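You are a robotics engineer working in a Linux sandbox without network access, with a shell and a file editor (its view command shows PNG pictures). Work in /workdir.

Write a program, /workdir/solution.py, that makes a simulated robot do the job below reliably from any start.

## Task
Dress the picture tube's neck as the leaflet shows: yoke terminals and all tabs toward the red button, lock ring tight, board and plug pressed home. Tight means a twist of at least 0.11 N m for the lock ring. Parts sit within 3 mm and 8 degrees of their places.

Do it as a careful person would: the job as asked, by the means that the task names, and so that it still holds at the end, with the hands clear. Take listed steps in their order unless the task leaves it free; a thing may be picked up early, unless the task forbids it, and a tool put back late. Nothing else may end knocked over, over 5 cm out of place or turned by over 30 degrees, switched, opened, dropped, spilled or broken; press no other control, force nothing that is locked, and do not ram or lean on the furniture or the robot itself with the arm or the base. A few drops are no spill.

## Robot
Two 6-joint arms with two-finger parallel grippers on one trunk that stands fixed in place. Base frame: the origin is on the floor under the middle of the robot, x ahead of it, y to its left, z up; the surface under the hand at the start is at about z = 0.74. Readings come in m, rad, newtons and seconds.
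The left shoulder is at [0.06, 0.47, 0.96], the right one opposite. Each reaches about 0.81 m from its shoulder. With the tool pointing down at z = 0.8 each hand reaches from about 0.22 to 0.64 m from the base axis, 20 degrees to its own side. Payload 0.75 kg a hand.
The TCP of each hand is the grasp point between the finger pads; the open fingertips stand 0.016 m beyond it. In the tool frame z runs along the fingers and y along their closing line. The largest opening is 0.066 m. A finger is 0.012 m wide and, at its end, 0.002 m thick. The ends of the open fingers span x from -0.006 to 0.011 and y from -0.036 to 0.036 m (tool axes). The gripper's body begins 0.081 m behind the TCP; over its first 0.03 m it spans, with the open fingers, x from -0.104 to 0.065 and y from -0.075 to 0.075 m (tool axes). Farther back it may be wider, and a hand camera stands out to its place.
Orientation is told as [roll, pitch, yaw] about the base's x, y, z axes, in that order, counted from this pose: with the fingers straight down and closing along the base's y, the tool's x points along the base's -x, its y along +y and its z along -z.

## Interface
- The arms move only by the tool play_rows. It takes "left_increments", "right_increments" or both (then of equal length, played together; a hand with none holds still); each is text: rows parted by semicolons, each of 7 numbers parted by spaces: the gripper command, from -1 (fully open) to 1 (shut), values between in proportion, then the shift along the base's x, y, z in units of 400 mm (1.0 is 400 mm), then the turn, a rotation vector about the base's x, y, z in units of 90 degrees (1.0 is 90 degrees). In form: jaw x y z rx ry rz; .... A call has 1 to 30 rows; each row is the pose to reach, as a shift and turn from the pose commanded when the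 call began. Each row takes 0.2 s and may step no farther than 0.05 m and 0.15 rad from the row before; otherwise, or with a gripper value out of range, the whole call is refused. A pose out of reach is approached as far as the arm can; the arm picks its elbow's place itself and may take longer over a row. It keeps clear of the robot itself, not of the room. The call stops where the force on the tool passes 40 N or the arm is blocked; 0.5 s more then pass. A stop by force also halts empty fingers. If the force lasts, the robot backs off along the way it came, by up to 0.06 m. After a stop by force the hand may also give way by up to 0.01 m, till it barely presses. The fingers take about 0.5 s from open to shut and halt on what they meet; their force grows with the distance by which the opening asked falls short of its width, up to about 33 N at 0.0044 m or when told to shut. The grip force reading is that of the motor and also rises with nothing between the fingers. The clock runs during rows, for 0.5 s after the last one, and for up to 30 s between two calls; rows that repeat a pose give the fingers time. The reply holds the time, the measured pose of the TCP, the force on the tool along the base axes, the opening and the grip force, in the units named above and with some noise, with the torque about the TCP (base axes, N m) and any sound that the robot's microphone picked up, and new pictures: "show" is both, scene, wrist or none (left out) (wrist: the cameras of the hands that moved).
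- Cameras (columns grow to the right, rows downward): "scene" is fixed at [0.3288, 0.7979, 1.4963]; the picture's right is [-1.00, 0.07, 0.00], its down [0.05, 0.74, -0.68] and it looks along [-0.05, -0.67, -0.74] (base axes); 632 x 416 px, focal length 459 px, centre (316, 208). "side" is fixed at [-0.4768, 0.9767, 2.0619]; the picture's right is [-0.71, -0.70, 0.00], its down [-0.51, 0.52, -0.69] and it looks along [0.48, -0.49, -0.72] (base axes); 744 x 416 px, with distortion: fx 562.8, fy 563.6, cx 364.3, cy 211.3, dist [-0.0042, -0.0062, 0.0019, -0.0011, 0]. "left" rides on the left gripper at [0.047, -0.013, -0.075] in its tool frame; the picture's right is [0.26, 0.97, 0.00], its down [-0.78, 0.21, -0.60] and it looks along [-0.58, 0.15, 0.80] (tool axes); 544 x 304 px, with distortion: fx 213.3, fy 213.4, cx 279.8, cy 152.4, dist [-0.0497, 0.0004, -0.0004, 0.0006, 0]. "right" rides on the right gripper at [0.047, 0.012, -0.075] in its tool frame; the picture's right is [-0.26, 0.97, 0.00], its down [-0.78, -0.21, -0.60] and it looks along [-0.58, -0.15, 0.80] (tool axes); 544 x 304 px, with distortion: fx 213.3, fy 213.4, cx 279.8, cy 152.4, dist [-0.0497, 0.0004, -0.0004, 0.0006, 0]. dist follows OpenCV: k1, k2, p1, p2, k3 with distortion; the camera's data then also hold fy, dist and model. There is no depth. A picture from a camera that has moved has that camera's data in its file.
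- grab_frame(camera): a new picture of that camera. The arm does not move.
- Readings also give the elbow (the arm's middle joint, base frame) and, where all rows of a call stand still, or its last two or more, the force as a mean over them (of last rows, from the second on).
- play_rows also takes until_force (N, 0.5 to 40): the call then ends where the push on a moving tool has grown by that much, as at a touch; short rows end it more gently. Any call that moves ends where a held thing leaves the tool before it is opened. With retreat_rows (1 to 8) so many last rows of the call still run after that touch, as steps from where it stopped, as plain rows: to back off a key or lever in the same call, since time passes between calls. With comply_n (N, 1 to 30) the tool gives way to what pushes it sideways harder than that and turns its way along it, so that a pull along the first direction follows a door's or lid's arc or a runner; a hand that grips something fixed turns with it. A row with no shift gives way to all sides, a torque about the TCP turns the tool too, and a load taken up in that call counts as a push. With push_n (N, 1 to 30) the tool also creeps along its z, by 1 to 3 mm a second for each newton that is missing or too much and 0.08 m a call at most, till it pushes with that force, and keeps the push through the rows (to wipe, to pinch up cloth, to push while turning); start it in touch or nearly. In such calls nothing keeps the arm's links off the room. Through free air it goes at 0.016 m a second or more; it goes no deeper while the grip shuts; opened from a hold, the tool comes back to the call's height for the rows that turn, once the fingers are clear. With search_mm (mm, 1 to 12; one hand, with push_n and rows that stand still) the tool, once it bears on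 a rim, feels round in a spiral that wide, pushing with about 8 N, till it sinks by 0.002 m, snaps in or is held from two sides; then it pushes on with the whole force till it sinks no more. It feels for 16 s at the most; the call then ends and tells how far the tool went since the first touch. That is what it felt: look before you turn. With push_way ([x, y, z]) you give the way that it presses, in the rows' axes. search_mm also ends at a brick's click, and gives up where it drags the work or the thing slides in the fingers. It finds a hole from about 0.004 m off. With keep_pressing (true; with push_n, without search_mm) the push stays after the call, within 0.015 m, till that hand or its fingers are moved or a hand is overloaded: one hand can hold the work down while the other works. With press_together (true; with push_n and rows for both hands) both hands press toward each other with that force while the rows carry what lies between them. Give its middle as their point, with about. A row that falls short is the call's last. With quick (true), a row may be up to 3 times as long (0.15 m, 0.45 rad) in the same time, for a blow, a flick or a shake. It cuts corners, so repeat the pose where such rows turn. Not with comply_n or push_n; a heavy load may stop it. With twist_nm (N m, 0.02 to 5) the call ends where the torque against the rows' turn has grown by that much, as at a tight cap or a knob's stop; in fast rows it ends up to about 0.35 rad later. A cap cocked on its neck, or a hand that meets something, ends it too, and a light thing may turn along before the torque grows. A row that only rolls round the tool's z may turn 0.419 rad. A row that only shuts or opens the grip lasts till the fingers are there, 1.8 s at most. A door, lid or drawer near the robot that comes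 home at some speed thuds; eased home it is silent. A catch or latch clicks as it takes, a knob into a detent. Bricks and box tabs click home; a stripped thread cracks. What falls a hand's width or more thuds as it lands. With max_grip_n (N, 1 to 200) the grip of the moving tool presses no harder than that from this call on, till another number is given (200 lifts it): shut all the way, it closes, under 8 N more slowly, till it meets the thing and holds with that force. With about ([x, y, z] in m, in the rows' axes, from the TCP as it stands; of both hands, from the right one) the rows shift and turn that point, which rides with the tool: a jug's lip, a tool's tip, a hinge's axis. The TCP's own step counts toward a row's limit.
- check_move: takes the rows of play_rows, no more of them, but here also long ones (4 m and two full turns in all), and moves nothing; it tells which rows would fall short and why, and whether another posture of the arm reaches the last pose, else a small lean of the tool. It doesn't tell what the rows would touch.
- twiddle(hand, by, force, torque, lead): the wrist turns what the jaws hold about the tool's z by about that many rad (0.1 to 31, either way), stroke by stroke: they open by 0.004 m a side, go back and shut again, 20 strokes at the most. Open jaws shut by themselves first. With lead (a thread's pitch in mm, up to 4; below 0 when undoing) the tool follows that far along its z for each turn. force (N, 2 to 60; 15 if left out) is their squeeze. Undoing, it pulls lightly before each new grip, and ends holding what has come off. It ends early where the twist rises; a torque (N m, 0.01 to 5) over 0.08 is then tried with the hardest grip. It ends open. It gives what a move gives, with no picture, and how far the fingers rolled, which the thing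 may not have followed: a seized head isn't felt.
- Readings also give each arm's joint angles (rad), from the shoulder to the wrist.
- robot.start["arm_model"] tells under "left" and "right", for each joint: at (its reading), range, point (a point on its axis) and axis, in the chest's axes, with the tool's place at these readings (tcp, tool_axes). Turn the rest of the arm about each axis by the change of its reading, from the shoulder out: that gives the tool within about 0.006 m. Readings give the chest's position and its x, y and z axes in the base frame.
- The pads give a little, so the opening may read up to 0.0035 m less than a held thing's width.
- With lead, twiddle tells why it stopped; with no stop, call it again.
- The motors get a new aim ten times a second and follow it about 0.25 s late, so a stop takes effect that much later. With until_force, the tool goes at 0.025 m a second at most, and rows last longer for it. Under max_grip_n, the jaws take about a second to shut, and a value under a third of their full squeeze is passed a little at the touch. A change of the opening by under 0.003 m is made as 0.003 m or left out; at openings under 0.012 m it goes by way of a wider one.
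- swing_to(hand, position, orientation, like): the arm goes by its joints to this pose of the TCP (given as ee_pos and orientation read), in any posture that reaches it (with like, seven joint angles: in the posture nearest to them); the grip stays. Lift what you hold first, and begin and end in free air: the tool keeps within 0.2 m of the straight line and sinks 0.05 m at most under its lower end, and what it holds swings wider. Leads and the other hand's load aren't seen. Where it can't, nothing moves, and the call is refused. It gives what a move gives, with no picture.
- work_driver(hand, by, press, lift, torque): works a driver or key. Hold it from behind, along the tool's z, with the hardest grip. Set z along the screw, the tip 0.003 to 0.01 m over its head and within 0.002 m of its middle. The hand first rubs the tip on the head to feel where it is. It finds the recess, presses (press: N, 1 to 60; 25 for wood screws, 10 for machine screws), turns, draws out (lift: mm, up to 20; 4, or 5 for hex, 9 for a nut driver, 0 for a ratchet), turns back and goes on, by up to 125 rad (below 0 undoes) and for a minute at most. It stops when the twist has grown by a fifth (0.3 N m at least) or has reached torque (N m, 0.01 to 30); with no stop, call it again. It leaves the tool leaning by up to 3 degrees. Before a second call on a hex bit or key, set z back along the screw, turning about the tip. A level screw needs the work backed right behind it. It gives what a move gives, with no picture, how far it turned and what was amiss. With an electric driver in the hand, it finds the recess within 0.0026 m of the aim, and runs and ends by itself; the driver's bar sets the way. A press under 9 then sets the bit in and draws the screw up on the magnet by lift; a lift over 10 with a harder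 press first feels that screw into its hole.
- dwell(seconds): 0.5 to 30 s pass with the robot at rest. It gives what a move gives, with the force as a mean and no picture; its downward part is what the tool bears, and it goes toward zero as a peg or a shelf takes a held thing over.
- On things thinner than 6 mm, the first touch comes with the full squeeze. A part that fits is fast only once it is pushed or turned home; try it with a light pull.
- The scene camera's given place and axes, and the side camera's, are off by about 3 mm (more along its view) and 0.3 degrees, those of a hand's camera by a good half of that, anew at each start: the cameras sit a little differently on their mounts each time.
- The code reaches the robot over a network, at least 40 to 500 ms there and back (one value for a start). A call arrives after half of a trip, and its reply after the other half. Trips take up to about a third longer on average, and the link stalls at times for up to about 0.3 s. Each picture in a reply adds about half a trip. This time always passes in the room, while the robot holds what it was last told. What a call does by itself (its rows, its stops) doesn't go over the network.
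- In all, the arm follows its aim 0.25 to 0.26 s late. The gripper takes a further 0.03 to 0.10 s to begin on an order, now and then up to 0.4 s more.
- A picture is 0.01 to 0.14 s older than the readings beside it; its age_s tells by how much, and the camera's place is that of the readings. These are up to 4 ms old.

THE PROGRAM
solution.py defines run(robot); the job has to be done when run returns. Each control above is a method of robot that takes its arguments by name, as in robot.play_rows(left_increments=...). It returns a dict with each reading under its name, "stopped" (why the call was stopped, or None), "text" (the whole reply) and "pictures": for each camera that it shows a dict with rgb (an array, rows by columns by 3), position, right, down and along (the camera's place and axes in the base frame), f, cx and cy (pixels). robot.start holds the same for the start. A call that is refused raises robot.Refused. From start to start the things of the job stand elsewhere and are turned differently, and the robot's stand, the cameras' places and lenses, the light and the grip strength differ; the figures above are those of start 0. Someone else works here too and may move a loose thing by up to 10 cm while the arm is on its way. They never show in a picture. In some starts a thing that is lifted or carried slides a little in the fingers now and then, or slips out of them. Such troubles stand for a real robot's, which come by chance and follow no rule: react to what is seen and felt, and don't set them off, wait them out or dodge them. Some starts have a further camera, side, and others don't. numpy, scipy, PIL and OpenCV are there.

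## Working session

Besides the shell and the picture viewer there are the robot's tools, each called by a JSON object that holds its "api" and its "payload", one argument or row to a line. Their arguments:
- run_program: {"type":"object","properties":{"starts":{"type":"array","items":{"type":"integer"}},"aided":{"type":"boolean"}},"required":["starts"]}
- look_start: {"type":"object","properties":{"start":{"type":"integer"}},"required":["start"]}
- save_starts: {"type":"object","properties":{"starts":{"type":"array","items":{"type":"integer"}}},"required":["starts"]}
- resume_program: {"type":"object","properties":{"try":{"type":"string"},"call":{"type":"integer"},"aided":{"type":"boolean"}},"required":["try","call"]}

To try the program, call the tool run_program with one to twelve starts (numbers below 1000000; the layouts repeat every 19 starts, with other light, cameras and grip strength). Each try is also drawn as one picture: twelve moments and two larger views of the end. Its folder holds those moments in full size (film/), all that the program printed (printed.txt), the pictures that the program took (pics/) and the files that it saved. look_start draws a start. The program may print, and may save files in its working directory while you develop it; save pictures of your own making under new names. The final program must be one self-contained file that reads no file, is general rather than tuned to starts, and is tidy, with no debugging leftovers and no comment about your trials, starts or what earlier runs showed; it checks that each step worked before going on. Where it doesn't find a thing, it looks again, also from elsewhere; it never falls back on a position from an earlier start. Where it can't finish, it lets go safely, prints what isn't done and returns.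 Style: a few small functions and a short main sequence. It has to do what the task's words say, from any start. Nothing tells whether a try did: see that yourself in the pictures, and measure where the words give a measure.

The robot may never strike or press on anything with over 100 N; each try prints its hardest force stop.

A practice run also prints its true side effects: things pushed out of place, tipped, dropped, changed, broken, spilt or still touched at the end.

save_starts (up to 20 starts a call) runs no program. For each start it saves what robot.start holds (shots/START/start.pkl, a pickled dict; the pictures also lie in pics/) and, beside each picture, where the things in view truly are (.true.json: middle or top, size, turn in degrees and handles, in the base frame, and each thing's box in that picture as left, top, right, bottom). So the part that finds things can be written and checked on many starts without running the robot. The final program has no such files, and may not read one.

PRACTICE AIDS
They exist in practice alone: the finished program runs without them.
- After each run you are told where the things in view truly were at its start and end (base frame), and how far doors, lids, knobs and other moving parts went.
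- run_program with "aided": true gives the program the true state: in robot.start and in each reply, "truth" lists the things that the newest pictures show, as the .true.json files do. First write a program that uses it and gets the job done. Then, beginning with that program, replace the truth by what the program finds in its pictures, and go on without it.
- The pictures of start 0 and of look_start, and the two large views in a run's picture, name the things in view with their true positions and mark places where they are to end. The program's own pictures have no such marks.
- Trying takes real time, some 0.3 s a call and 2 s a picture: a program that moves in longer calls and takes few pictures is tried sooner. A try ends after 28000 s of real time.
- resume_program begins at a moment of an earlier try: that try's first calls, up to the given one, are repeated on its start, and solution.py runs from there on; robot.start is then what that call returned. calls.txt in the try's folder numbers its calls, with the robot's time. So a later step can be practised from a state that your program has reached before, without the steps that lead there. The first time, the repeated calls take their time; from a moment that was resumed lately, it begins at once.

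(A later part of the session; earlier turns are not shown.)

```bash
cd /workdir && cat src/30_vision.py src/40_map.py
```

```text
# ---------------------------------------------------------------- seeing

# Colours are told by the logarithms of red / green, of green / blue and of the brightness.
# Hues: angle, its spread, least strength. Greys: least and most brightness, least red / green, most strength.
HUES = {"red": (8, 20, 0.6), "orange": (54, 14, 0.8), "yellow": (84, 13, 0.8), "green": (135, 25, 0.5),
        "blue": (-132, 25, 0.42), "wood": (66, 20, 0.4), "brass": (70, 20, 0.33), "copper": (38, 20, 0.3),
        "felt": (115, 30, 0.25)}
GREYS = {"black": (0, 4.25, -0.1, 0.15), "dark": (0, 4.0, -1, 0.3), "slate": (3.4, 4.45, -0.09, 0.15),
         "grey": (3.9, 5.15, -0.09, 0.15), "glass": (4.35, 6, -0.13, 0.17), "cream": (4.4, 6, -0.07, 0.26),
         "white": (4.4, 6, -0.1, 0.2), "pale": (4, 6, -0.09, 0.17), "shade": (0, 4.15, -1, 0.45)}
ALIKE = ["grey", "glass", "cream", "white", "pale"]  # an edge between two of these need not show
MAT_COLOUR = np.array([96, 102, 98])
EDGE_NOISE = 0.6


def tones(rgb):
    red, green, blue = np.moveaxis(np.log(rgb + 6), -1, 0)
    return red - green - 0.12, green - blue - 0.12, (red + green + blue) / 3


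def likeness(rgb, colour):
    """How well colours match a named one, from 0 to 1."""
    a, b, light = tones(rgb)
    if colour in HUES:
        hue, spread, least = HUES[colour]
        off = abs(wrap(np.arctan2(b, a) - hue * DEG)) / DEG
        return ramp(off, spread * 1.4, spread * 0.7) * ramp(np.hypot(a, b), least * 0.75, least * 1.15)
    if colour in GREYS:
        low, high, warm, most = GREYS[colour]
        bright = ramp(light, 4.3, 5.25) if colour == "white" else ramp(np.minimum(light - low, high - light), -0.15, 0.15)
        return bright * ramp(a, warm - 0.035, warm + 0.035) * ramp(np.hypot(a, b), most + 0.05, most - 0.05)
    return 0 * light


def balanced(rgb, samples):
    """A picture scaled so that the job board has its usual colour. samples: the board's pixels in this camera so far."""
    pixels = rgb[::9, ::9].reshape(-1, 3)
    a, b, light = tones(pixels)
    samples.append(pixels[(abs(a + 0.21) < 0.11) & (abs(b + 0.11) < 0.12) & (abs(light - 4.65) < 0.45)])
    pixels = np.concatenate(samples[:12])
    return rgb * (MAT_COLOUR / np.median(pixels, 0)).astype(np.float32) if len(pixels) > 50 else rgb


class View:
    """A picture with its lens. Points and poses given to it are in the camera's frame."""

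    def __init__(self, picture, arm=None):
        self.arm, self.q = arm, arm and arm.q
        self.pose = arm.camera_at(self.q) if arm else camera_pose(picture)
        self.focal = np.array([picture["f"], picture.get("fy", picture["f"])])
        self.centre = np.array([picture["cx"], picture["cy"]])
        self.lens = picture.get("dist", np.zeros(5))
        rgb = balanced(cv2.GaussianBlur(picture["rgb"].astype(np.float32), (0, 0), 0.7), arm.tints if arm else [])
        self.image = np.dstack([rgb, np.ones(rgb.shape[:2], np.float32)])

    def hide(self, shape, pose):
        """Mark the part of the picture that a shape covers as unseen."""
        rows, columns = self.image.shape[:2]
        flat = (np.stack(np.meshgrid(np.arange(1, columns, 3), np.arange(1, rows, 3)), -1) - self.centre) / self.focal
        straight = flat
        for _ in range(3):
            straight = flat / (1 + self.lens[0] * np.square(straight).sum(-1, keepdims=True))
        rays = np.dstack([straight, np.ones(flat.shape[:2])])
        free = np.isinf(cast(rays.reshape(-1, 3), [(shape, pose)])[0]).reshape(flat.shape[:2])
        self.image[..., 3] *= cv2.resize(free.astype(np.float32), (columns, rows))

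    def project(self, points):
        flat = points[..., :2] / np.maximum(points[..., 2:], MM)
        k1, k2, p1, p2, k3 = self.lens
        r = np.minimum(np.square(flat).sum(-1, keepdims=True), 4)
        scale = 1 + r * (k1 + r * (k2 + r * k3)) + 2 * (flat @ [p2, p1])[..., None]
        return (flat * scale + r * [p2, p1]) * self.focal + self.centre

    def sample(self, pixels):
        """Colours at a grid of pixels, and whether they are seen."""
        values = cv2.remap(self.image, np.clip(pixels, -9, 9999).astype(np.float32), None, cv2.INTER_LINEAR)
        return values[..., :3], values[..., 3] > 0.9


def match(view, shape, guesses, plane, reach):
    """Slide each guess over a plane, up to reach either way: its best score by colours, and its pose there."""
    points = apply(guesses[::3], shape.points).reshape(-1, 3)
    shadow = points * (spot(plane) @ plane[:3, 2] / (points @ plane[:3, 2]))[:, None]
    half = min(abs(apply(inverse(plane), shadow)).max(), 1.6 * shape.size) + 6 * MM
    cells = 18 if reach > half / 2 else 30
    step, rim, side = half / cells, int(reach / half * cells) + 1, 2 * cells + 1
    ticks = np.arange(-cells - rim, cells + rim + 1) * step
    grid = np.stack(np.meshgrid(ticks, ticks, indexing="ij"), -1) @ plane[:3, :2].T + spot(plane)
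    rgb, seen = view.sample(view.project(grid))
    likes = {colour: likeness(rgb, colour) * seen for colour in shape.colours}
    if max(like.sum() for like in likes.values()) < 0.03 * side ** 2:
        return np.zeros(len(guesses)), guesses
    rays = grid[rim:-rim, rim:-rim].reshape(-1, 3)
    colours = np.array([cast(rays, [(shape, guess)])[1] for guess in guesses]).reshape(-1, side, side)
    scores, weights = 0.0, 1e-6
    for colour, like in likes.items():
        inside = colours == colour
        around = ndimage.maximum_filter(inside, (1, *[1 + 2 * (cells // 9)] * 2)) & ~inside
        within, beside = np.split(mean_under(like, seen, np.concatenate([inside, around])), 2, axis=1)
        weight = np.sqrt(inside.sum((1, 2)))
        scores, weights = scores + weight * (within - beside), weights + weight.mean()
    places = np.column_stack(np.divmod(scores.argmax(0), 2 * rim + 1))
    return scores.max(0) / weights, shifted(guesses, (places - rim) * step @ plane[:3, :2].T)


def mean_under(values, seen, masks):
    """Mean of the seen values under each mask, for every place of the mask."""
    masks = masks.astype(np.float32)
    total, count = (np.array([cv2.matchTemplate(image.astype(np.float32), mask, cv2.TM_CCORR).ravel() for mask in masks]).T
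                    for image in (values, seen))
    return total / np.maximum(count, 0.7 * masks.sum((1, 2)) + 1e-6)


def expected_edges(view, shape, pose, others):
    """Points of a shape where the colour should change. With each: whether it is on a lower rim, whether on a
    round solid, its pixel, the edge's normal there, and the colours before and after."""
    eye = spot(inverse(pose))
    rows = []
    for solid in (solid for solid in shape.solids if solid.rounding is not None):
        for points, along in solid.edges(eye, max(2.5 * length(eye - shape.level * Z) / view.focal[0], MM)):
            across = unit(np.cross(points - eye, along))
            square = np.where(along[:, 2] > 0.5, abs(across).sum(1) if isinstance(solid, Block) else 1,
                              abs(across[:, 2]) + length(across[:, :2]))
            rows.append(np.column_stack([points, along, across, solid.rounding * MM * (square - 1),
                                         points[:, 2] < solid.low + 1e-6, np.full(len(points), isinstance(solid, Pipe))]))
    points, along, across, cut, lower, circular = np.hsplit(np.concatenate(rows), [3, 6, 9, 10, 11])
    reach = length(points - eye)
    (deep_a, a), (deep_b, b) = (cast(apply(pose, points + sign * across * reach[:, None] / view.focal[0]),
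                                     [(shape, pose), *others]) for sign in (-0.4, 0.4))
    points = points + across * cut * np.clip(30 * (np.minimum(deep_a, 2) - np.minimum(deep_b, 2)), -1, 1)[:, None]
    pixels, ahead, aside = (view.project(apply(pose, points + 0.1 * MM * way)) for way in (0, along, across))
    normals = unit(ahead - pixels)[:, ::-1] * [-1, 1]
    normals *= np.sign(((aside - pixels) * normals).sum(1))[:, None]
    keep = (a != b) & (np.maximum(deep_a, deep_b) > 1 - MM / reach)
    keep &= view.sample(pixels[:, None] + normals[:, None] * np.array([[-3], [3]]))[1].all(1)
    return [values[keep] for values in (points, lower, circular, pixels, normals, a, b)]


def find_edges(view, pixels, normals, before, after, width):
    """How far along each normal the one colour turns into the other, and whether it does."""
    ticks = np.arange(-width - 3, width + 3.1, 0.5)
    rgb, seen = view.sample(pixels[:, None] + normals[:, None] * ticks[:, None])
    profile = np.zeros(seen.shape)
    for colour in {*before, *after}:
        profile += likeness(rgb, colour) * (1.0 * (before == colour) - (after == colour))[:, None]
    total, middle = np.cumsum(profile, 1), np.arange(6, len(ticks) - 6)
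    first, second = (total[:, middle - 1] - total[:, middle - 6]) / 5, (total[:, middle + 5] - total[:, middle]) / 5
    contrast = length(np.log(rgb[:, middle - 3] + 6) - np.log(rgb[:, middle + 3] + 6))
    grey = np.isin([before, after], ["grey", "pale"]).any(0)[:, None] * np.maximum(first, -second)
    steps = first - second + 0.3 * (1 + grey) * ramp(contrast, 0.1, 0.7) - 0.15 * abs(ticks[middle]) / width
    steps *= seen[:, middle - 4] & seen[:, middle + 4]
    rough = ticks[middle[steps.argmax(1)]]
    fine = rough
    for _ in range(2):
        rgb = view.sample(pixels[:, None] + normals[:, None] * (fine[:, None] + np.arange(-2.5, 2.6, 0.5))[..., None])[0]
        change = rgb[:, :1] - rgb[:, -1:]
        share = np.clip(((rgb - rgb[:, -1:]) * change).sum(2) / (np.square(change).sum(2) + 1e-6), 0, 1)
        fine = fine - 2.5 + (share[:, 1:] + share[:, :-1]).sum(1) / 4
    return fine, (steps.max(1) > 0.35) & (abs(fine - rough) < 1.8) & (length(change[:, 0]) > 9)


@dataclass
class Sighting:
    """A pose in a camera's frame. For a nudge of it, base + slope @ nudge is the misfit to the picture."""
    arm: "Arm"
    q: np.ndarray
    pose: np.ndarray
    base: np.ndarray
    slope: np.ndarray
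    count: int  # edge points that the picture bears out
    share: float  # the same as a share of those that should show

    def misfit(self, view, pose):
        """The misfit for a pose in the base frame."""
        return self.base + offset(view.pose @ self.pose, pose) @ self.slope.T


def fit(view, shape, guess, spread, pivot, others=(), widths=(5, 3, 2)):
    """Fit a shape's edges to the picture. spread: how far off the guess may be, in the pivot's frame on the shape."""
    state, spread = np.zeros(8), np.append(spread, [0.3, 0.6])

    def placed(change):
        return guess @ pivot @ nudge(change) @ inverse(pivot)

    def misfit(poses, extras):
        """Edges look a little swollen, and dark lower rims a little high: two extra unknowns."""
        local = np.where(circular, points @ turn(Z, heading(inverse(pose) @ poses)), points)
        model = view.project(apply(poses, local + lower * MM * Z * (0.5 + extras[:, 1, None, None])))
        return ((model - pixels) * normals).sum(-1) + extras[:, :1] * outward

    for width in widths:
        pose = placed(state)
        points, lower, circular, pixels, normals, before, after = expected_edges(view, shape, pose, others)
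        if len(points) < 12:
            return None
        shift, found = find_edges(view, pixels, normals, before, after, width)
        if found.sum() < 10:
            return None
        due = (found | ~(np.isin(before, ALIKE) & np.isin(after, ALIKE))).sum()
        outward = (1.0 * np.isin(before, shape.colours) - np.isin(after, shape.colours))[found]
        pixels = pixels + normals * shift[:, None]
        points, lower, circular, pixels, normals = (v[found] for v in (points, lower, circular, pixels, normals))
        for scale in (width / 2, width / 3, width / 5):
            errors, slopes = linearise(lambda step: misfit(placed(state + step), (state + step)[:, 6:]), 8)
            weights = 1 / np.hypot(1, errors / scale) / EDGE_NOISE
            state -= np.linalg.lstsq(np.vstack([slopes * weights[:, None], np.diag(1 / spread)]),
                                     np.append(errors * weights, state / spread), rcond=None)[0]
    best = placed(state)
    errors, slopes = linearise(lambda step: misfit(best @ nudge(step[:, 2:]), state[6:] + step[:, :2]), 8)
    prior = np.column_stack([np.eye(2, 8), state[6:]]) / spread[6:, None]
    root = np.linalg.qr(np.vstack([np.column_stack([slopes, errors]) * weights[:, None], prior]), "r")[2:8, 2:]
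    count = (abs(errors) < 0.9).sum()
    return Sighting(view.arm, view.q, best, *blurred(root, best, points.mean(0), 0.008 if circular.any() else 0.025),
                    count, count / due)


def blurred(root, pose, middle, scale):
    """Base and slope of a fit, weakened by what the camera's pose and the shape's scale round its middle may be off."""
    ray = middle - spot(inverse(pose))
    doubt = np.diag([(0.15 * MM + 0.001 * length(ray)) ** 2] * 3 + [(0.8 * DEG) ** 2] * 3)
    doubt[:3, :3] += np.outer(ray, ray) * scale ** 2
    slope = np.hstack([root[:, :3], root[:, 3:6] + root[:, :3] @ (middle @ SKEW).reshape(3, 3)])
    root = np.linalg.solve(np.linalg.cholesky(np.eye(6) + slope @ doubt @ slope.T), root)
    return root[:, 6], root[:, :6]


def pads_seen(view, pose):
    """How much lighter than its surroundings the board is where its solder pads would be. They tell its ends apart."""
    points = SOLDER_PADS[:, None] + 3 * MM * np.array([0 * X, X, Y, -X, -Y])
    rgb, seen = view.sample(view.project(apply(inverse(view.pose) @ pose, points)))
    return np.mean(tones(rgb)[2] @ [1, -0.25, -0.25, -0.25, -0.25] * seen.all(1))


def share_seen(view, shape, pose, others):
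    """How much of a shape, posed in the base frame, is near enough, in the picture and not behind other things."""
    points = apply(inverse(view.pose) @ pose, shape.points[::1 + len(shape.points) // 60])
    if view.arm and length(points).min() > 0.38:
        return 0.0
    return np.mean(view.sample(view.project(points)[None])[1][0] & (cast(points, others)[0] > 0.97))

# ---------------------------------------------------------------- where things are

MAT = 0.748
LEVELS = MAT + np.array([0, 8, -8]) * MM  # the job board, the rests on it, the table beside it
FLAT = np.array([60 * MM, 60 * MM, 0.2 * MM, 0.2 * DEG, 0.2 * DEG, 1.0])
LOOSE = np.array([60 * MM, 60 * MM, 8 * MM, 15 * DEG, 15 * DEG, 1.0])


def lying(name):
    """How a thing lies on a spot at the origin."""
    return frame((-8 * MM, 0, 6 * MM), turn(Y, np.pi / 2)) if name == "plug" else frame()


@functools.cache
def attitudes(name):
    """Rotations that cover all the ways in which a thing could lie. Rings look the same upside down."""
    shape, step = SHAPES[name], 22.5 * DEG
    return np.array([turn(Z, toward) @ turn(Y, tip) @ turn(Z, spin)
                     for tip in np.arange(5 if shape.height < 13 * MM else 9) * step
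                     for toward in np.linspace(0, 2 * np.pi, 1 + int(15.5 * np.sin(tip) + 0.01), endpoint=False)
                     for spin in np.arange(0, max(shape.period, step) - 1e-6, step)])


@dataclass(eq=False)
class Mark:
    """A thing at rest, seen in one picture or more. spread: how far it may be from the expected pose."""
    name: str
    pose: np.ndarray
    expected: np.ndarray
    spread: np.ndarray
    sightings: list = field(default_factory=list)
    votes: np.ndarray = 0.0  # how well the pictures so far agree with each way that it might be turned
    examined: bool = False  # whether close pictures have settled how it lies
    home: bool = False  # whether it has been screwed or pressed home

    @property
    def shape(self):
        return SHAPES[self.name]

    @property
    def middle(self):
        return spot(self.pose @ frame(self.shape.level * Z))

    def note(self, sighting):
        """Keep a sighting in place of any from the same spot, and only so many in all."""
        kept = [s for s in self.sightings if s.arm is not sighting.arm or abs(s.q - sighting.q).max() > 0.04]
        self.sightings = kept[:8] + kept[8:][-8:] + [sighting]

    def reset(self, pose):
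        """Start afresh at another pose."""
        self.pose, self.expected, self.sightings = pose, pose, []

    def seen_in(self, view):
        return any(sighting.q is view.q for sighting in self.sightings)

    def lay_flat(self):
        """Take the thing to lie flat from now on, if it nearly does on one of the known levels."""
        foot = self.pose @ inverse(lying(self.name))
        level = LEVELS[abs(LEVELS - foot[2, 3]).argmin()]
        if abs(level - foot[2, 3]) < 3.5 * MM and slant(foot) < 6 * DEG:
            self.expected, self.spread = upright([*foot[:2, 3], level], heading(foot)) @ lying(self.name), FLAT


def level_offset(mark, pose):
    """Like offset, but in level axes whichever way the thing lies."""
    level = frame(spot(mark.expected))
    return offset(level, pose @ inverse(mark.expected) @ level)


def sighting_misfits(arm, pairs):
    """Misfits of (mark, sighting) pairs, and their slopes along the arm's errors and the marks' nudges."""
    marks, seen, base, slope, q = map(np.array, zip(*[(mark.pose, s.pose, s.base, s.slope, s.q) for mark, s in pairs]))

    def misfit(steps):
        cameras = arm.camera_at(q, arm.errors + steps[:, None, 6:])
        return base + (slope @ offset(cameras @ seen, marks @ nudge(steps[:, None]))[..., None])[..., 0]

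    return linearise(misfit, 6 + len(arm.errors))


def adjust(arms, marks, rounds=2):
    """Find the poses of the marks and the arms' reading errors that explain all sightings best."""
    count = len(ERROR_SPREAD)
    slots = {mark: 2 * count + 6 * i + np.arange(6) for i, mark in enumerate(marks)}
    for _ in range(rounds):
        matrix, pull = np.zeros((2 * count + 6 * len(marks),) * 2), np.zeros(2 * count + 6 * len(marks))

        def add(columns, errors, slopes, weight=1.0):
            matrix[np.ix_(columns, columns)] += weight * slopes.T @ slopes
            pull[columns] += weight * slopes.T @ errors

        for mark in marks:
            add(slots[mark], *linearise(lambda step: level_offset(mark, mark.pose @ nudge(step)) / mark.spread, 6))
        for i, arm in enumerate(arms):
            own = i * count + np.arange(count)
            add(own, arm.errors / ERROR_SPREAD, np.diag(1 / ERROR_SPREAD))
            pairs = [(mark, s) for mark in marks for s in mark.sightings if s.arm is arm]
            for (mark, _), errors, slopes in zip(pairs, *sighting_misfits(arm, pairs)) if pairs else ():
                add(np.append(slots[mark], own), errors, slopes, 1 / np.sqrt(1 + errors @ errors / 8))
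        step = -np.linalg.solve(matrix, pull)
        for i, arm in enumerate(arms):
            arm.errors = arm.errors + step[i * count:(i + 1) * count]
        for mark in marks:
            mark.pose = mark.pose @ nudge(step[slots[mark]] * [1, 1, 1, 1, 1, mark.shape.period != ROUND])
```

```bash
cd /workdir && cat src/50_bench.py
```

```text
# ---------------------------------------------------------------- the bench

ORDER = ["cushion", "yoke", "red ring", "red ring", "spacer", "blue ring", "blue ring", "spacer",
         "yellow ring", "yellow ring", "lock ring", "board", "plug"]
MAGNETS = ["red ring", "blue ring", "yellow ring"]
ON_RESTS = {"cushion", "spacer", *MAGNETS}
TILE = 0.1
TILES = np.array(list(itertools.product(np.arange(0.23, 0.6, TILE), np.arange(-0.55, 0.7, TILE), [MAT])))


class Bench:
    """What stands where, as far as the cameras have shown it."""

    def __init__(self, robot):
        self.robot = robot
        self.arms = [Arm(robot, name) for name in ("left", "right")]
        self.marks, self.loose, self.stack = [], [], []
        self.fixtures = [(PLATFORM, frame())]
        self.rough, self.setbacks, self.last_seen = True, 0, TILES.mean(0)

    @property
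    def tube(self):
        return next((mark for mark in self.stack + self.loose if mark.name == "tube"), None)

    @property
    def top(self):
        return max(mark.pose[2, 3] + mark.shape.height for mark in self.stack)

    @property
    def tall(self):
        """The loose parts that a hand could knock over."""
        return [mark for mark in self.loose if mark.name == "yoke"]

    def on_neck(self, pose):
        return length(spot(pose - self.tube.pose)[:2]) < 20 * MM

    def missing(self):
        found = [mark.name for mark in self.loose + self.stack] + [arm.held for arm in self.arms]
        return [name for name in dict.fromkeys(["tube"] + ORDER) if found.count(name) < (["tube"] + ORDER).count(name)]

    def standing(self, without=None):
        """Shapes and poses of all that stands on the table."""
        things = [(mark.shape, mark.pose) for mark in self.loose + self.stack if mark is not without]
        return things + self.fixtures + ([(LEAFLET, frame(spot(self.tube.pose)))] if self.tube else [])

    def room_at(self, place, without=None):
        """How far a place on the table is from the nearest thing."""
        return min(shape.distance(pose, place[None] + 5 * MM * Z)[0] for shape, pose in self.standing(without))

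    def scenery(self, view, without=None):
        """The same in a camera's frame, with what its hand holds."""
        camera, arm = inverse(view.pose), view.arm
        held = [(SHAPES[arm.held], inverse(arm.eye) @ arm.grip)] if arm and arm.held else []
        return [(shape, camera @ pose) for shape, pose in self.standing(without)] + held

    def add(self, group, name, pose, spread, sightings=()):
        mark = Mark(name, pose, pose, spread, [s for s in sightings if s.arm])
        self.marks.append(mark)
        group.append(mark)
        return mark

    def update(self, *views):
        self.marks = [mark for mark in self.marks if mark.sightings or mark in self.loose + self.stack]
        adjust(self.arms, self.marks, 4 if self.rough else 2)
        for view in (view for view in views if view.arm):
            view.pose = view.arm.camera_at(view.q)
        for mark in self.loose:
            if mark.spread is LOOSE and len(mark.sightings) > 2 and not self.rough:
                mark.lay_flat()

    def slide(self, view, name, pose, reach, step=20 * DEG):
        """Scores by colours for a thing near a pose, for each way of turning it, and its poses."""
        shape, camera = SHAPES[name], inverse(view.pose)
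        plane = frame(spot(pose @ frame(shape.level * Z)))
        period = 2 * np.pi if name == "plug" else shape.period
        yaws = wrap(np.arange(0, period - 1e-6, step), period) if period else np.zeros(1)
        scores, poses = match(view, shape, camera @ plane @ upright(0 * Z, yaws) @ inverse(plane) @ pose, camera @ plane, reach)
        return scores, view.pose @ poses

    def best_slide(self, *arguments):
        return max(zip(*self.slide(*arguments)), key=lambda found: found[0])

    def measure(self, view, name, pose, others, flat):
        """Fit a thing that stands near a pose to a picture."""
        spread = [4 * MM, 4 * MM, 2 * MM, 2 * DEG, 2 * DEG, 10 * DEG] if flat else \
            [4 * MM, 4 * MM, 8 * MM, 8 * DEG, 8 * DEG, 10 * DEG]
        level = inverse(pose) @ frame(spot(pose @ frame(SHAPES[name].level * Z)))
        sighting = fit(view, SHAPES[name], inverse(view.pose) @ pose, spread, level, others)
        return sighting if sighting and sighting.share > 0.5 else None

    def recheck(self, view, mark):
        """Measure a loose thing anew, turn it the way that the pictures favour, or strike it off if it is gone."""
        others = self.scenery(view, mark)
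        seen = share_seen(view, mark.shape, mark.pose, others)
        if seen < 0.55:
            return
        scores, poses = self.slide(view, mark.name, mark.pose, 45 * MM if self.rough else 9 * MM)
        mark.votes = 0.8 * mark.votes + scores * (seen / length(spot(view.pose) - mark.middle)) ** 3
        best = 0 if mark.examined else mark.votes.argmax()
        flat = mark.spread is FLAT and not self.rough
        if scores[best] > 0.2 and (sighting := self.measure(view, mark.name, poses[best], others, flat)):
            if gap(mark.pose, poses[best])[1] > 30 * DEG:
                self.rough or print("   turned", mark.name, round(scores[best], 2), gap(mark.pose, poses[best])[1] / DEG)  # dev
                mark.reset(poses[best])
                mark.votes = np.roll(mark.votes, -best)
            mark.note(sighting)
        elif seen > 0.9 and scores.max() < 0.15 and not self.rough:
            self.loose.remove(mark)
            print("   lost", mark.name, scores.max())  # dev

    def observe(self, view, wholly=False):
        """Take in a hand's picture: measure the things in it anew, and look for those that are missing.
        Of the parts on the neck only the yoke and the uppermost are measured, unless the stack is wanted wholly."""
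        for mark in list(self.loose):
            self.recheck(view, mark)
        for mark in self.stack:
            wanted = mark.name in ("tube", "yoke") or mark is self.stack[-1] or wholly and mark.name in MAGNETS
            if wanted and length(spot(view.pose) - mark.middle) < 0.4:
                if sighting := self.measure(view, mark.name, mark.pose, self.scenery(view, mark), True):
                    mark.note(sighting)
        self.update(view)
        for mark in self.loose:
            if not self.rough and mark.seen_in(view) and length(mark.sightings[-1].misfit(view, mark.pose)) > 12:
                print("   shifted", mark.name, length(mark.sightings[-1].misfit(view, mark.pose)))  # dev
                mark.sightings, mark.spread, mark.examined = mark.sightings[-1:], LOOSE, False
                self.update(view)
        wanted = [name for name in self.missing() if not self.rough or name in ["tube", *MAGNETS]]
        self.discover([view], wanted + [mark.name for mark in self.tall if not mark.seen_in(view) and not self.rough])
        return view

    def stack_shift(self, view):
        """How far beside its mapped place the tube with its parts stands, going by this picture alone."""
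        slopes, errors = [np.diag(1 / np.array([1.2, 1.2, 0.8])) / MM], [np.zeros(3)]
        for mark in self.stack:
            for s in (s for s in mark.sightings if s.q is view.q):
                errors.append(s.misfit(view, mark.pose))
                slopes.append(s.slope[:, :3] @ mark.pose[:3, :3].T)
                VERBOSE and print("      ", mark.name, round(s.share, 2), errors[-1] @ errors[-1])  # dev
        return -np.linalg.lstsq(np.vstack(slopes), np.concatenate(errors), rcond=None)[0]

    def candidates(self, view, name):
        """Poses anywhere in a picture where the colours suggest a thing."""
        for tile in TILES:
            near = not view.arm or length(tile - spot(view.pose)) < 0.43
            if near and (not self.tube or length(tile - self.tube.middle) < 0.55):
                pose = frame(tile + 8 * MM * Z * (name in ON_RESTS)) @ lying(name)
                score, pose = self.best_slide(view, name, pose, TILE / 2, np.pi)
                for _ in range(2 * (score > 0.25)):
                    score, pose = self.best_slide(view, name, pose, SHAPES[name].size / 4 + 3 * MM)
                if score > 0.4 and share_seen(view, SHAPES[name], pose, self.scenery(view)) > 0.8:
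                    yield pose

    def discover(self, views, names):
        """Search whole pictures for things. The tall yoke is believed first, then what the pictures agree on best."""
        finds = []
        for view, name in itertools.product(views, names if self.tube else {"tube"} & {*names}):
            for pose in self.candidates(view, name):
                if not any(name == find[1] and length(spot(pose - find[2])) < 10 * MM for find in finds):
                    scores = [self.best_slide(other, name, pose, 12 * MM)[0] for other in views
                              if share_seen(other, SHAPES[name], pose, self.scenery(other)) > 0.7]
                    finds += [(sum(scores) / (len(scores) + 0.2), name, pose, view)]
        wanted = set(names)
        for score, name, pose, view in sorted(finds, key=lambda find: (find[1] != "yoke", -find[0])):
            taken = any(length((mark.middle - spot(pose))[:2]) < max(mark.shape.radius, SHAPES[name].radius) / 2
                        for mark in self.loose + self.stack)
            stale = [mark for mark in self.tall if mark.name == name]
            if score > 0.33 and name in wanted and not taken and all(gap(mark.pose, pose)[0] < 0.13 for mark in stale):
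                if sighting := self.measure(view, name, pose, self.scenery(view, *stale), False):
                    self.loose = [mark for mark in self.loose if mark not in stale]
                    self.add(self.loose, name, pose, FLAT if self.rough else LOOSE, [sighting])
                    wanted -= {name} - {*self.missing()}
                    self.rough or print("   found", name, round(score, 2), spot(pose) * 1e3, heading(pose) / DEG)  # dev
                    self.update(*views)

    def fit_together(self, views, mark, pose):
        """Fit a thing to several pictures: how much they bear it out, its pose, and the sightings."""
        for _ in range(3):
            pairs = [(view, sighting) for view in views
                     if (sighting := self.measure(view, mark.name, pose, self.scenery(view, mark), False))]
            errors, slopes = linearise(lambda steps: np.hstack(
                [steps / LOOSE] + [sighting.misfit(view, pose @ nudge(steps)) for view, sighting in pairs]), 6)
            pose = pose @ nudge(-np.linalg.lstsq(slopes, errors, rcond=None)[0])
        support = sum(s.count * s.share ** 0.5 / np.hypot(1, length(s.misfit(view, pose)) / 20) for view, s in pairs)
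        return support, pose, [sighting for _, sighting in pairs]

    def identify(self, views, mark):
        """Settle how a thing lies by trying every way on close pictures."""
        shape, middle, eyes = mark.shape, mark.middle, np.array([spot(view.pose) for view in views])
        for axes, reach in ((attitudes(mark.name)[::5], 35 * MM), (attitudes(mark.name), 7 * MM)):
            scores, rays = 0, []
            for view in views:
                camera = inverse(view.pose)
                score, poses = match(view, shape, camera @ frame(middle, axes) @ frame(-shape.level * Z),
                                     camera @ frame(middle), reach)
                scores = scores + score / len(views)
                rays.append(unit(spot(poses @ frame(shape.level * Z))) @ camera[:3, :3])
            across = np.eye(3) - np.einsum("vgi,vgj->gvij", rays, rays)
            middles = middle + np.linalg.solve(across.sum(1) + 0.01 * np.eye(3),
                                               np.einsum("gvij,vj->gi", across, eyes - middle)[..., None])[..., 0]
            middle = middles[scores.argmax()]
        starts = []
        for i in np.argsort(-scores)[:60]:
            pose = frame(middles[i], axes[i]) @ frame(-shape.level * Z)
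            starts += [pose] * all(gap(pose, other)[1] > 30 * DEG for other in starts)
        trials = [self.fit_together(views, mark, pose) for pose in starts[:10]]
        VERBOSE and print("   identify", [(round(t[0]), round(t[1][2, 2], 1)) for t in trials])  # dev
        _, mark.pose, mark.sightings = max(trials, key=lambda trial: trial[0])
        if mark.name == "board":
            flips = mark.pose @ upright(0 * Z, np.array([0, np.pi]))
            pose = max(flips, key=lambda pose: sum(pads_seen(view, pose) for view in views))
            print("   pads", [round(sum(pads_seen(view, pose) for view in views), 2) for pose in flips])  # dev
            _, mark.pose, mark.sightings = self.fit_together(views, mark, pose)
        mark.expected, mark.spread, mark.examined = mark.pose, LOOSE, True
        self.update()

    def review(self, views):
        """Measure everything again, now that the arms' errors are roughly known. Forget what only one picture shows."""
        self.update(*views)
        self.rough = False
        for mark in self.marks:
            mark.sightings = []
        for mark in self.loose:
            for view in views:
                others = self.scenery(view, mark)
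                if share_seen(view, mark.shape, mark.pose, others) > 0.55:
                    mark.sightings += filter(None, [self.measure(view, mark.name, mark.pose, others, mark.spread is FLAT)])
        self.loose = [mark for mark in self.loose if mark.sightings]
        self.update()
```

```bash
cd /workdir && cat src/60_hold.py
```

```text
# ---------------------------------------------------------------- choosing how to hold things

@dataclass
class Grasp:
    """A tool pose in a part's frame, the part's width between the fingers, and how much it is disliked."""
    tool: np.ndarray
    width: float
    cost: float
    spare: float = 14 * MM

    @property
    def opening(self):
        return min(self.width + self.spare, OPEN)


@dataclass
class Plan:
    """How to take a part: q holds the joint readings on the way in."""
    cost: float
    mark: Mark = None
    arm: Arm = None
    grasp: Grasp = None
    q: np.ndarray = None


LEANS = np.arange(-48, 49, 8) * DEG
YAWS = np.arange(0, 360, 15) * DEG


def pinch(yaw, lean, lowest):
    """The tool pose that pinches round a part's axis, with the lowest corner of the fingertips at a height."""
    axes = hand_axes(yaw, lean)
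    corner = FINGERTIP + 5 * MM * X * np.sign(lean)
    contact = FINGERTIP + 5 * MM * X * np.clip(lean / (40 * DEG), -1, 1)
    origin = -axes @ contact
    origin[2] = lowest - (axes @ corner)[2]
    return frame(origin, axes)


@functools.cache
def grasps(name, lowest):
    """All the ways to hold a part; on a ring, the fingertips come down to lowest. Thin rings hold best on a flat."""
    def cost(lean):
        return (lean / (45 * DEG) - 0.2) ** 2

    if name == "plug":
        return [Grasp(frame(level * MM * Z, hand_axes(yaw, lean)) @ frame(-FINGERTIP + depth * MM * Z), 20 * MM,
                      (4.5 - depth) ** 2 / 30 + (spare < 14) / 2 + (level > 8) / 2 + ramp(abs(lean), 50 * DEG, 120 * DEG),
                      spare * MM)
                for yaw in (0, np.pi) for lean in np.arange(-135, 136, 7.5) * DEG for depth in (-2, 2, 4.5)
                for level, spare in ((8, 14), (8, 7), (12, 6))]
    if name == "board":
        return [Grasp(pinch(yaw * DEG, lean, 17 * MM), width * MM, cost(lean))
                for yaw, width in ((0, 20), (90, 12), (180, 20), (270, 12)) for lean in LEANS]
    if name == "yoke":
        return [Grasp(frame(74 * MM * Z, hand_axes(yaw, lean)) @ frame(-FINGERTIP + 8 * MM * Z), 30 * MM, cost(lean))
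                for yaw in YAWS for lean in np.arange(-64, 65, 8) * DEG]
    shape = SHAPES[name]
    corner = 0.8 * (shape.height < 5 * MM)
    return [Grasp(pinch(yaw, lean, lowest), 2 * shape.solids[0].radius - MM, cost(lean) + corner * (i % 2))
            for i, yaw in enumerate(YAWS) for lean in LEANS if shape.period == ROUND or abs(np.sin(yaw)) < 0.88]


def grasps_at(bench, name, pose):
    """The same for a part at a pose: the fingers may reach past a ring on a rest, but not one on the neck."""
    if name == "lock ring":
        return grasps(name, 3 * MM)
    if bench.on_neck(pose):
        return grasps(name, 0.8 * MM)
    return grasps(name, -5 * MM if pose[2, 3] > MAT + 5 * MM else -0.5 * MM)


def ways(arm, tools, rise=None):
    """Costs and joint readings for coming to tool poses: straight down from rise above, or else along the fingers."""
    back = -45 * MM * tools[..., :3, 2] if rise is None else rise * Z
    inner = arm.joints_for(tools)
    q = np.stack([arm.joints_for(shifted(tools, back * share), inner[..., 3]) for share in (1, 0.5)] + [inner], -2)
    steady = abs(np.diff(q, axis=-2)).max((-1, -2)) < 0.6
    return np.where(steady, awkwardness(arm, q).max(-1), np.inf), q


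def twins(name):
    """The turns about its own axis after which a part is as it was. The board's ends differ."""
    period = 2 * np.pi if name == "board" else SHAPES[name].period or 15 * DEG
    return upright(0 * Z, np.arange(0, 2 * np.pi - 1e-6, period))


@dataclass
class Berths:
    """Poses where a part may be set down from rise above: a row of twins for each place, and a cost for the row."""
    poses: np.ndarray
    costs: np.ndarray
    rise: float

    def choose(self, bench, arm, grasp, without, known=None):
        """Cost, pose and joint readings of the best berth for a part held in a certain way."""
        def surcharge(index):
            key = (q[index][-1] / 0.01).round().tobytes()
            if key not in known:
                known[key] = tightness(bench, arm, q[index], grasp.width + 8 * MM, without, -1.5 * MM, 14 * MM)
            return known[key]

        tries, known = (60, {}) if known is None else (12, known)
        tools = self.poses @ grasp.tool
        lift = max(-apply(grasp.tool, fingers(grasp.width).points)[:, 2].min(), 0) + 1.5 * MM
        costs, q = ways(arm, shifted(tools, lift * Z), self.rise - lift)
        best, cost = cheapest(costs + self.costs[:, None], surcharge, tries)
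        return (cost, None, None) if best is None else (cost, self.poses[best], q[best])


def best_grasp(bench, mark, pose, berths, onward, tries=600):
    """The cheapest plan to take a part lying at a pose and bring it to a berth. onward remembers the second half."""
    def surcharge(index):
        arm, grasp = bench.arms[index[0]], options[index[1]]
        slack = clearance(bench, arm, q[index][-1], grasp.width, mark) - least
        if slack < 0:
            return np.inf
        if (key := (arm.name, id(grasp))) not in onward:
            onward[key] = berths.choose(bench, arm, grasp, mark, onward.setdefault(arm.name, {}))[0]
        if onward[key] == np.inf:
            return np.inf
        return onward[key] + ramp(slack, 2 * MM, 0) + tightness(bench, arm, q[index], grasp.opening, mark, least - MM / 2, 25 * MM)

    least = -0.15 * MM * bench.setbacks
    options = grasps_at(bench, mark.name, pose)
    tools = pose @ np.array([grasp.tool for grasp in options])
    costs, q = map(np.array, zip(*(ways(arm, tools) for arm in bench.arms)))
    whim = np.random.default_rng(bench.setbacks).random(costs.shape) * min(0.3 * bench.setbacks, 1)
    best, cost = cheapest(costs + whim + [grasp.cost for grasp in options], surcharge, tries)
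    return Plan(cost, mark, bench.arms[best[0]], options[best[1]], q[best]) if best else Plan(cost)


def free_places(bench, name, mark=None):
    """Berths where a part could lie out of the way: on an empty rest, or else on the job board."""
    tube = spot(bench.tube.pose)
    parts = [other.middle for other in bench.loose if other is not mark]
    rests = [spot(pose) for shape, pose in bench.fixtures
             if shape is REST and name in ON_RESTS and all(length(spot(pose) - part) > 60 * MM for part in parts)]
    grid = [tube + (x, y, 0) for x in np.arange(-0.16, 0.1, 0.02) for y in np.arange(-0.32, 0.33, 0.02)]
    places = sorted(rests, key=lambda place: abs(place[1]))[:4]
    count = len(places)
    for place in sorted(grid, key=lambda place: length(place[:2] - (0.36, 0))):
        if len(places) < count + 4 and all(length(place - other) > 55 * MM for other in places[count:]):
            places += [place] * int(bench.room_at(place, mark) > SHAPES[name].radius + 14 * MM)
    yaws = heading(bench.tube.pose) + np.arange(0, 2 * np.pi - 1e-6 if SHAPES[name].period else 1e-6, 30 * DEG)
    poses = np.array([upright(place, yaw) @ lying(name) for place in places for yaw in yaws]).reshape(-1, 1, 4, 4)
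    return Berths(poses @ twins(name), 1.0 * (name in ON_RESTS) * (poses[:, 0, 2, 3] < MAT + 5 * MM), 40 * MM)


def way_stations(bench, mark, seats):
    """The free places, each with the cost of taking the part up from there again and going on to its seat."""
    berths, onward = free_places(bench, mark.name, mark), {}
    berths.costs += [best_grasp(bench, mark, pose, seats, onward, 100).cost for pose in berths.poses[:, 0]]
    return berths


# ---------------------------------------------------------------- taking hold of things

CUSHION_GRIP = 47 * MM  # squeezed further, it would no longer go over the neck
PUSH_FITS = ("board", "plug")
PADS = frame(FINGERTIP - 4 * MM * Z)
SLIP = np.array([1.5 * MM, 0.5 * MM, 1.5 * MM, 1.2 * DEG, 6 * DEG, 3 * DEG])
SLIPS = [np.array([x * MM, 0, z * MM, 0, tip * DEG, 0])
         for tips in ((0, -14, 14), (-28, 28, -45, 45)) for x, z in ((0, 0), (5, 0), (-5, 0), (0, 5), (0, -5)) for tip in tips]


def grip_seen(bench, view, spread, widths, slip=np.zeros(6)):
    """How well the held part is seen near where it would be after a slip, and its pose in the tool frame."""
    arm = view.arm
    guess = inverse(arm.eye) @ PADS @ nudge(slip) @ inverse(PADS) @ arm.grip
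    sighting = fit(view, HELD_SHAPES[arm.held], guess, spread, inverse(arm.grip) @ PADS, bench.scenery(view)[:-1], widths)
    return (sighting.share, arm.eye @ sighting.pose) if sighting else (0.0, arm.grip)


def find_grip(bench, view, fresh):
    """The same after any slip. Small slips are believed first, and a grip that was seen before stands if it can."""
    def merit(found):
        slide, pivot = gap(PADS, found[1] @ inverse(view.arm.grip) @ PADS)
        return found[0] - min(0.015 * slide / MM + 0.01 * pivot / DEG, 0.2) + 0.1 * (pivot < 1e-6)

    fits = [grip_seen(bench, view, SLIP, (5, 3, 2, 2))]
    if not fresh:
        fits.append((grip_seen(bench, view, SLIP / 30, (2,))[0], view.arm.grip))
    for slip in SLIPS[1:]:
        if max(share for share, _ in fits) < 0.7:
            fits.append(grip_seen(bench, view, SLIP, (5, 3, 2, 2), slip))
    share, grip = max(fits, key=merit)
    print("   grip", np.array([f[0] for f in fits[:6]]), len(fits), round(share, 2), offset(PADS, grip @ inverse(view.arm.grip) @ PADS) * [1e3, 1e3, 1e3, 57, 57, 57], view.arm.width)  # dev
    return share, grip


def steadied(arm, grip):
    """A newly seen grip. The board and the plug show their distance so poorly that a small change in it is not believed."""
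    middle = frame(SHAPES[arm.held].level * Z)
    ray = unit(spot(arm.grip @ middle) - spot(arm.eye))
    change = spot((grip - arm.grip) @ middle) @ ray
    return shifted(grip, -change * ray * ramp(abs(change), 4.5 * MM, 3.5 * MM) * (arm.held in PUSH_FITS))


def cushion_held(arm, view):
    """The cushion is held too lightly to show in the opening. If it is not plain to see, feel for it."""
    guess = inverse(arm.eye) @ arm.grip
    scores, poses = match(view, SHAPES["cushion"], guess[None], guess @ frame(6 * MM * Z), 10 * MM)
    print("   cushion", scores, offset(guess, poses[0]) * 1e3)  # dev
    if scores[0] < 0.3:
        arm.open_to(0, 5)
        if arm.width > 3 * MM:
            arm.open_to(CUSHION_GRIP)
    return scores[0] > 0.15


def feel_grip(bench, arm, fresh=False):
    """Look how the part sits in the fingers, with nothing in front of it."""
    view = arm.look()
    share, grip = (1.0 * cushion_held(arm, view), arm.grip) if arm.held == "cushion" else find_grip(bench, view, fresh)
    if arm.width < 3 * MM:
        raise Trouble(f"the {arm.held} has slipped out of the fingers")
    if share < 0.45:
        raise BadGrip(f"the {arm.held} is not seen in the fingers")
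    arm.grip = steadied(arm, grip)
    return bench.observe(view)


def moved(a, b):
    distance, angle = gap(a, b)
    return distance > 8 * MM or angle > 15 * DEG


def withdraw(bench, arm):
    """Raise the hand into free air, and what it holds clear of the neck."""
    points = apply(arm.pose, fingers(arm.width).points)
    if arm.held:
        points = np.vstack([points, apply(arm.pose @ arm.grip, SHAPES[arm.held].points)])
    close = length((points - bench.tube.middle)[:, :2]) < 36 * MM
    if close.any():
        shifts = [max(bench.top + room * MM - points[close, 2].min(), room * MM) * Z for room in (10, 3)]
    else:
        shifts = [-back * MM * arm.pose[:3, 2] + up * MM * Z for back, up in ((30, 15), (0, 30), (30, 0), (8, 8))]
    for shift in shifts:
        with contextlib.suppress(Trouble):
            return arm.go(shifted(arm.pose, shift), 6 * MM)


def take(bench, plan):
    """Pick a part up, after two close looks at it."""
    arm, mark, grasp, planned = plan.arm, plan.mark, plan.grasp, plan.mark.pose
    print(mark.name, arm.name, "cost %.2f lean %.0f" % (plan.cost, 180 - slant(grasp.tool) / DEG), grasp.tool[2, 0] < 0, plan.q[-1], "cpu %.0f" % time.process_time(), arm.reply["clock"])  # dev
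    bench.last_seen = mark.middle
    arm.open_to(grasp.opening)
    travel(bench, arm, plan.q[0])
    mark.spread = LOOSE
    for back in (20 * MM, 0):
        view = glance(bench, arm)
        if mark not in bench.loose or not mark.seen_in(view) or moved(planned, mark.pose):
            raise Trouble(f"the {mark.name} is not where it was")
        if clearance(bench, arm, plan.q, grasp.opening, mark) < -4 * MM:
            raise Trouble(f"something has come in the way of the {mark.name}")
        print("   mark", offset(planned, mark.pose) * [1e3, 1e3, 1e3, 57, 57, 57], mark.spread is FLAT, round(mark.sightings[-1].share, 2))  # dev
        arm.settle(mark.pose @ grasp.tool @ frame(-back * Z))
    arm.grip = inverse(arm.pose) @ mark.pose
    arm.open_to(CUSHION_GRIP if mark.name == "cushion" else 0)
    print("   width", arm.width, grasp.width, arm.reply[arm.name + "_gripper_force"], offset(mark.pose @ grasp.tool, arm.pose) * [1e3, 1e3, 1e3, 57, 57, 57])  # dev
    if mark.name != "cushion" and abs(arm.width - grasp.width) > 4 * MM:
        arm.open_to(grasp.opening)
        raise Trouble(f"the fingers did not close on the {mark.name}")
    bench.loose.remove(mark)
    arm.held, arm.grip = mark.name, shifted(arm.grip, -(arm.grip @ frame(mark.shape.level * Z))[1, 3] * Y)
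    withdraw(bench, arm)
    feel_grip(bench, arm, True)


def carry_to(bench, arm, berths):
    """Bring the held part over the berth that suits its grip best, and tell which that is."""
    _, pose, q = berths.choose(bench, arm, Grasp(inverse(arm.grip), arm.width, 0), arm.held)
    if pose is None:
        raise BadGrip(f"the {arm.held} cannot be set down as it is held")
    travel(bench, arm, q[0])
    return pose


def overhang(arm):
    """How far the fingertips stand out below the held part."""
    return -apply(inverse(arm.grip), fingers(arm.width).points)[:, 2].min()


def let_go(arm):
    arm.open_to(min(arm.width + 10 * MM, OPEN))
    arm.held = None


def put_down(bench, arm, berths):
    """Lay the held part down on the job board or on a rest."""
    name, pose = arm.held, carry_to(bench, arm, berths)
    glance(bench, arm)
    goal = pose @ inverse(arm.grip)
    goal[2, 3] += max(0.7 * MM, MAT + MM - apply(goal, fingers(arm.width).points)[:, 2].min())
    with contextlib.suppress(Trouble):  # a part that sits askew in the fingers touches down early
        arm.settle(shifted(goal, 5 * MM * Z), MM)
        arm.go(goal, 2 * MM)
    let_go(arm)
    mark = bench.add(bench.loose, name, pose, LOOSE)
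    withdraw(bench, arm)
    examine(bench, mark)


def lay_aside(bench, arm):
    """Lay the held part down at a free place: flat if that can be done, else as it hangs under the hand."""
    mind_tall(bench)
    berths = free_places(bench, arm.held)
    try:
        put_down(bench, arm, berths)
    except BadGrip:
        poses = frame(spot(berths.poses[:, :1]), hand_axes(YAWS) @ arm.grip[:3, :3])
        poses[..., 2, 3] += MAT - apply(poses, SHAPES[arm.held].points)[..., 2].min(-1)
        put_down(bench, arm, Berths(poses, -berths.costs, berths.rise))
```

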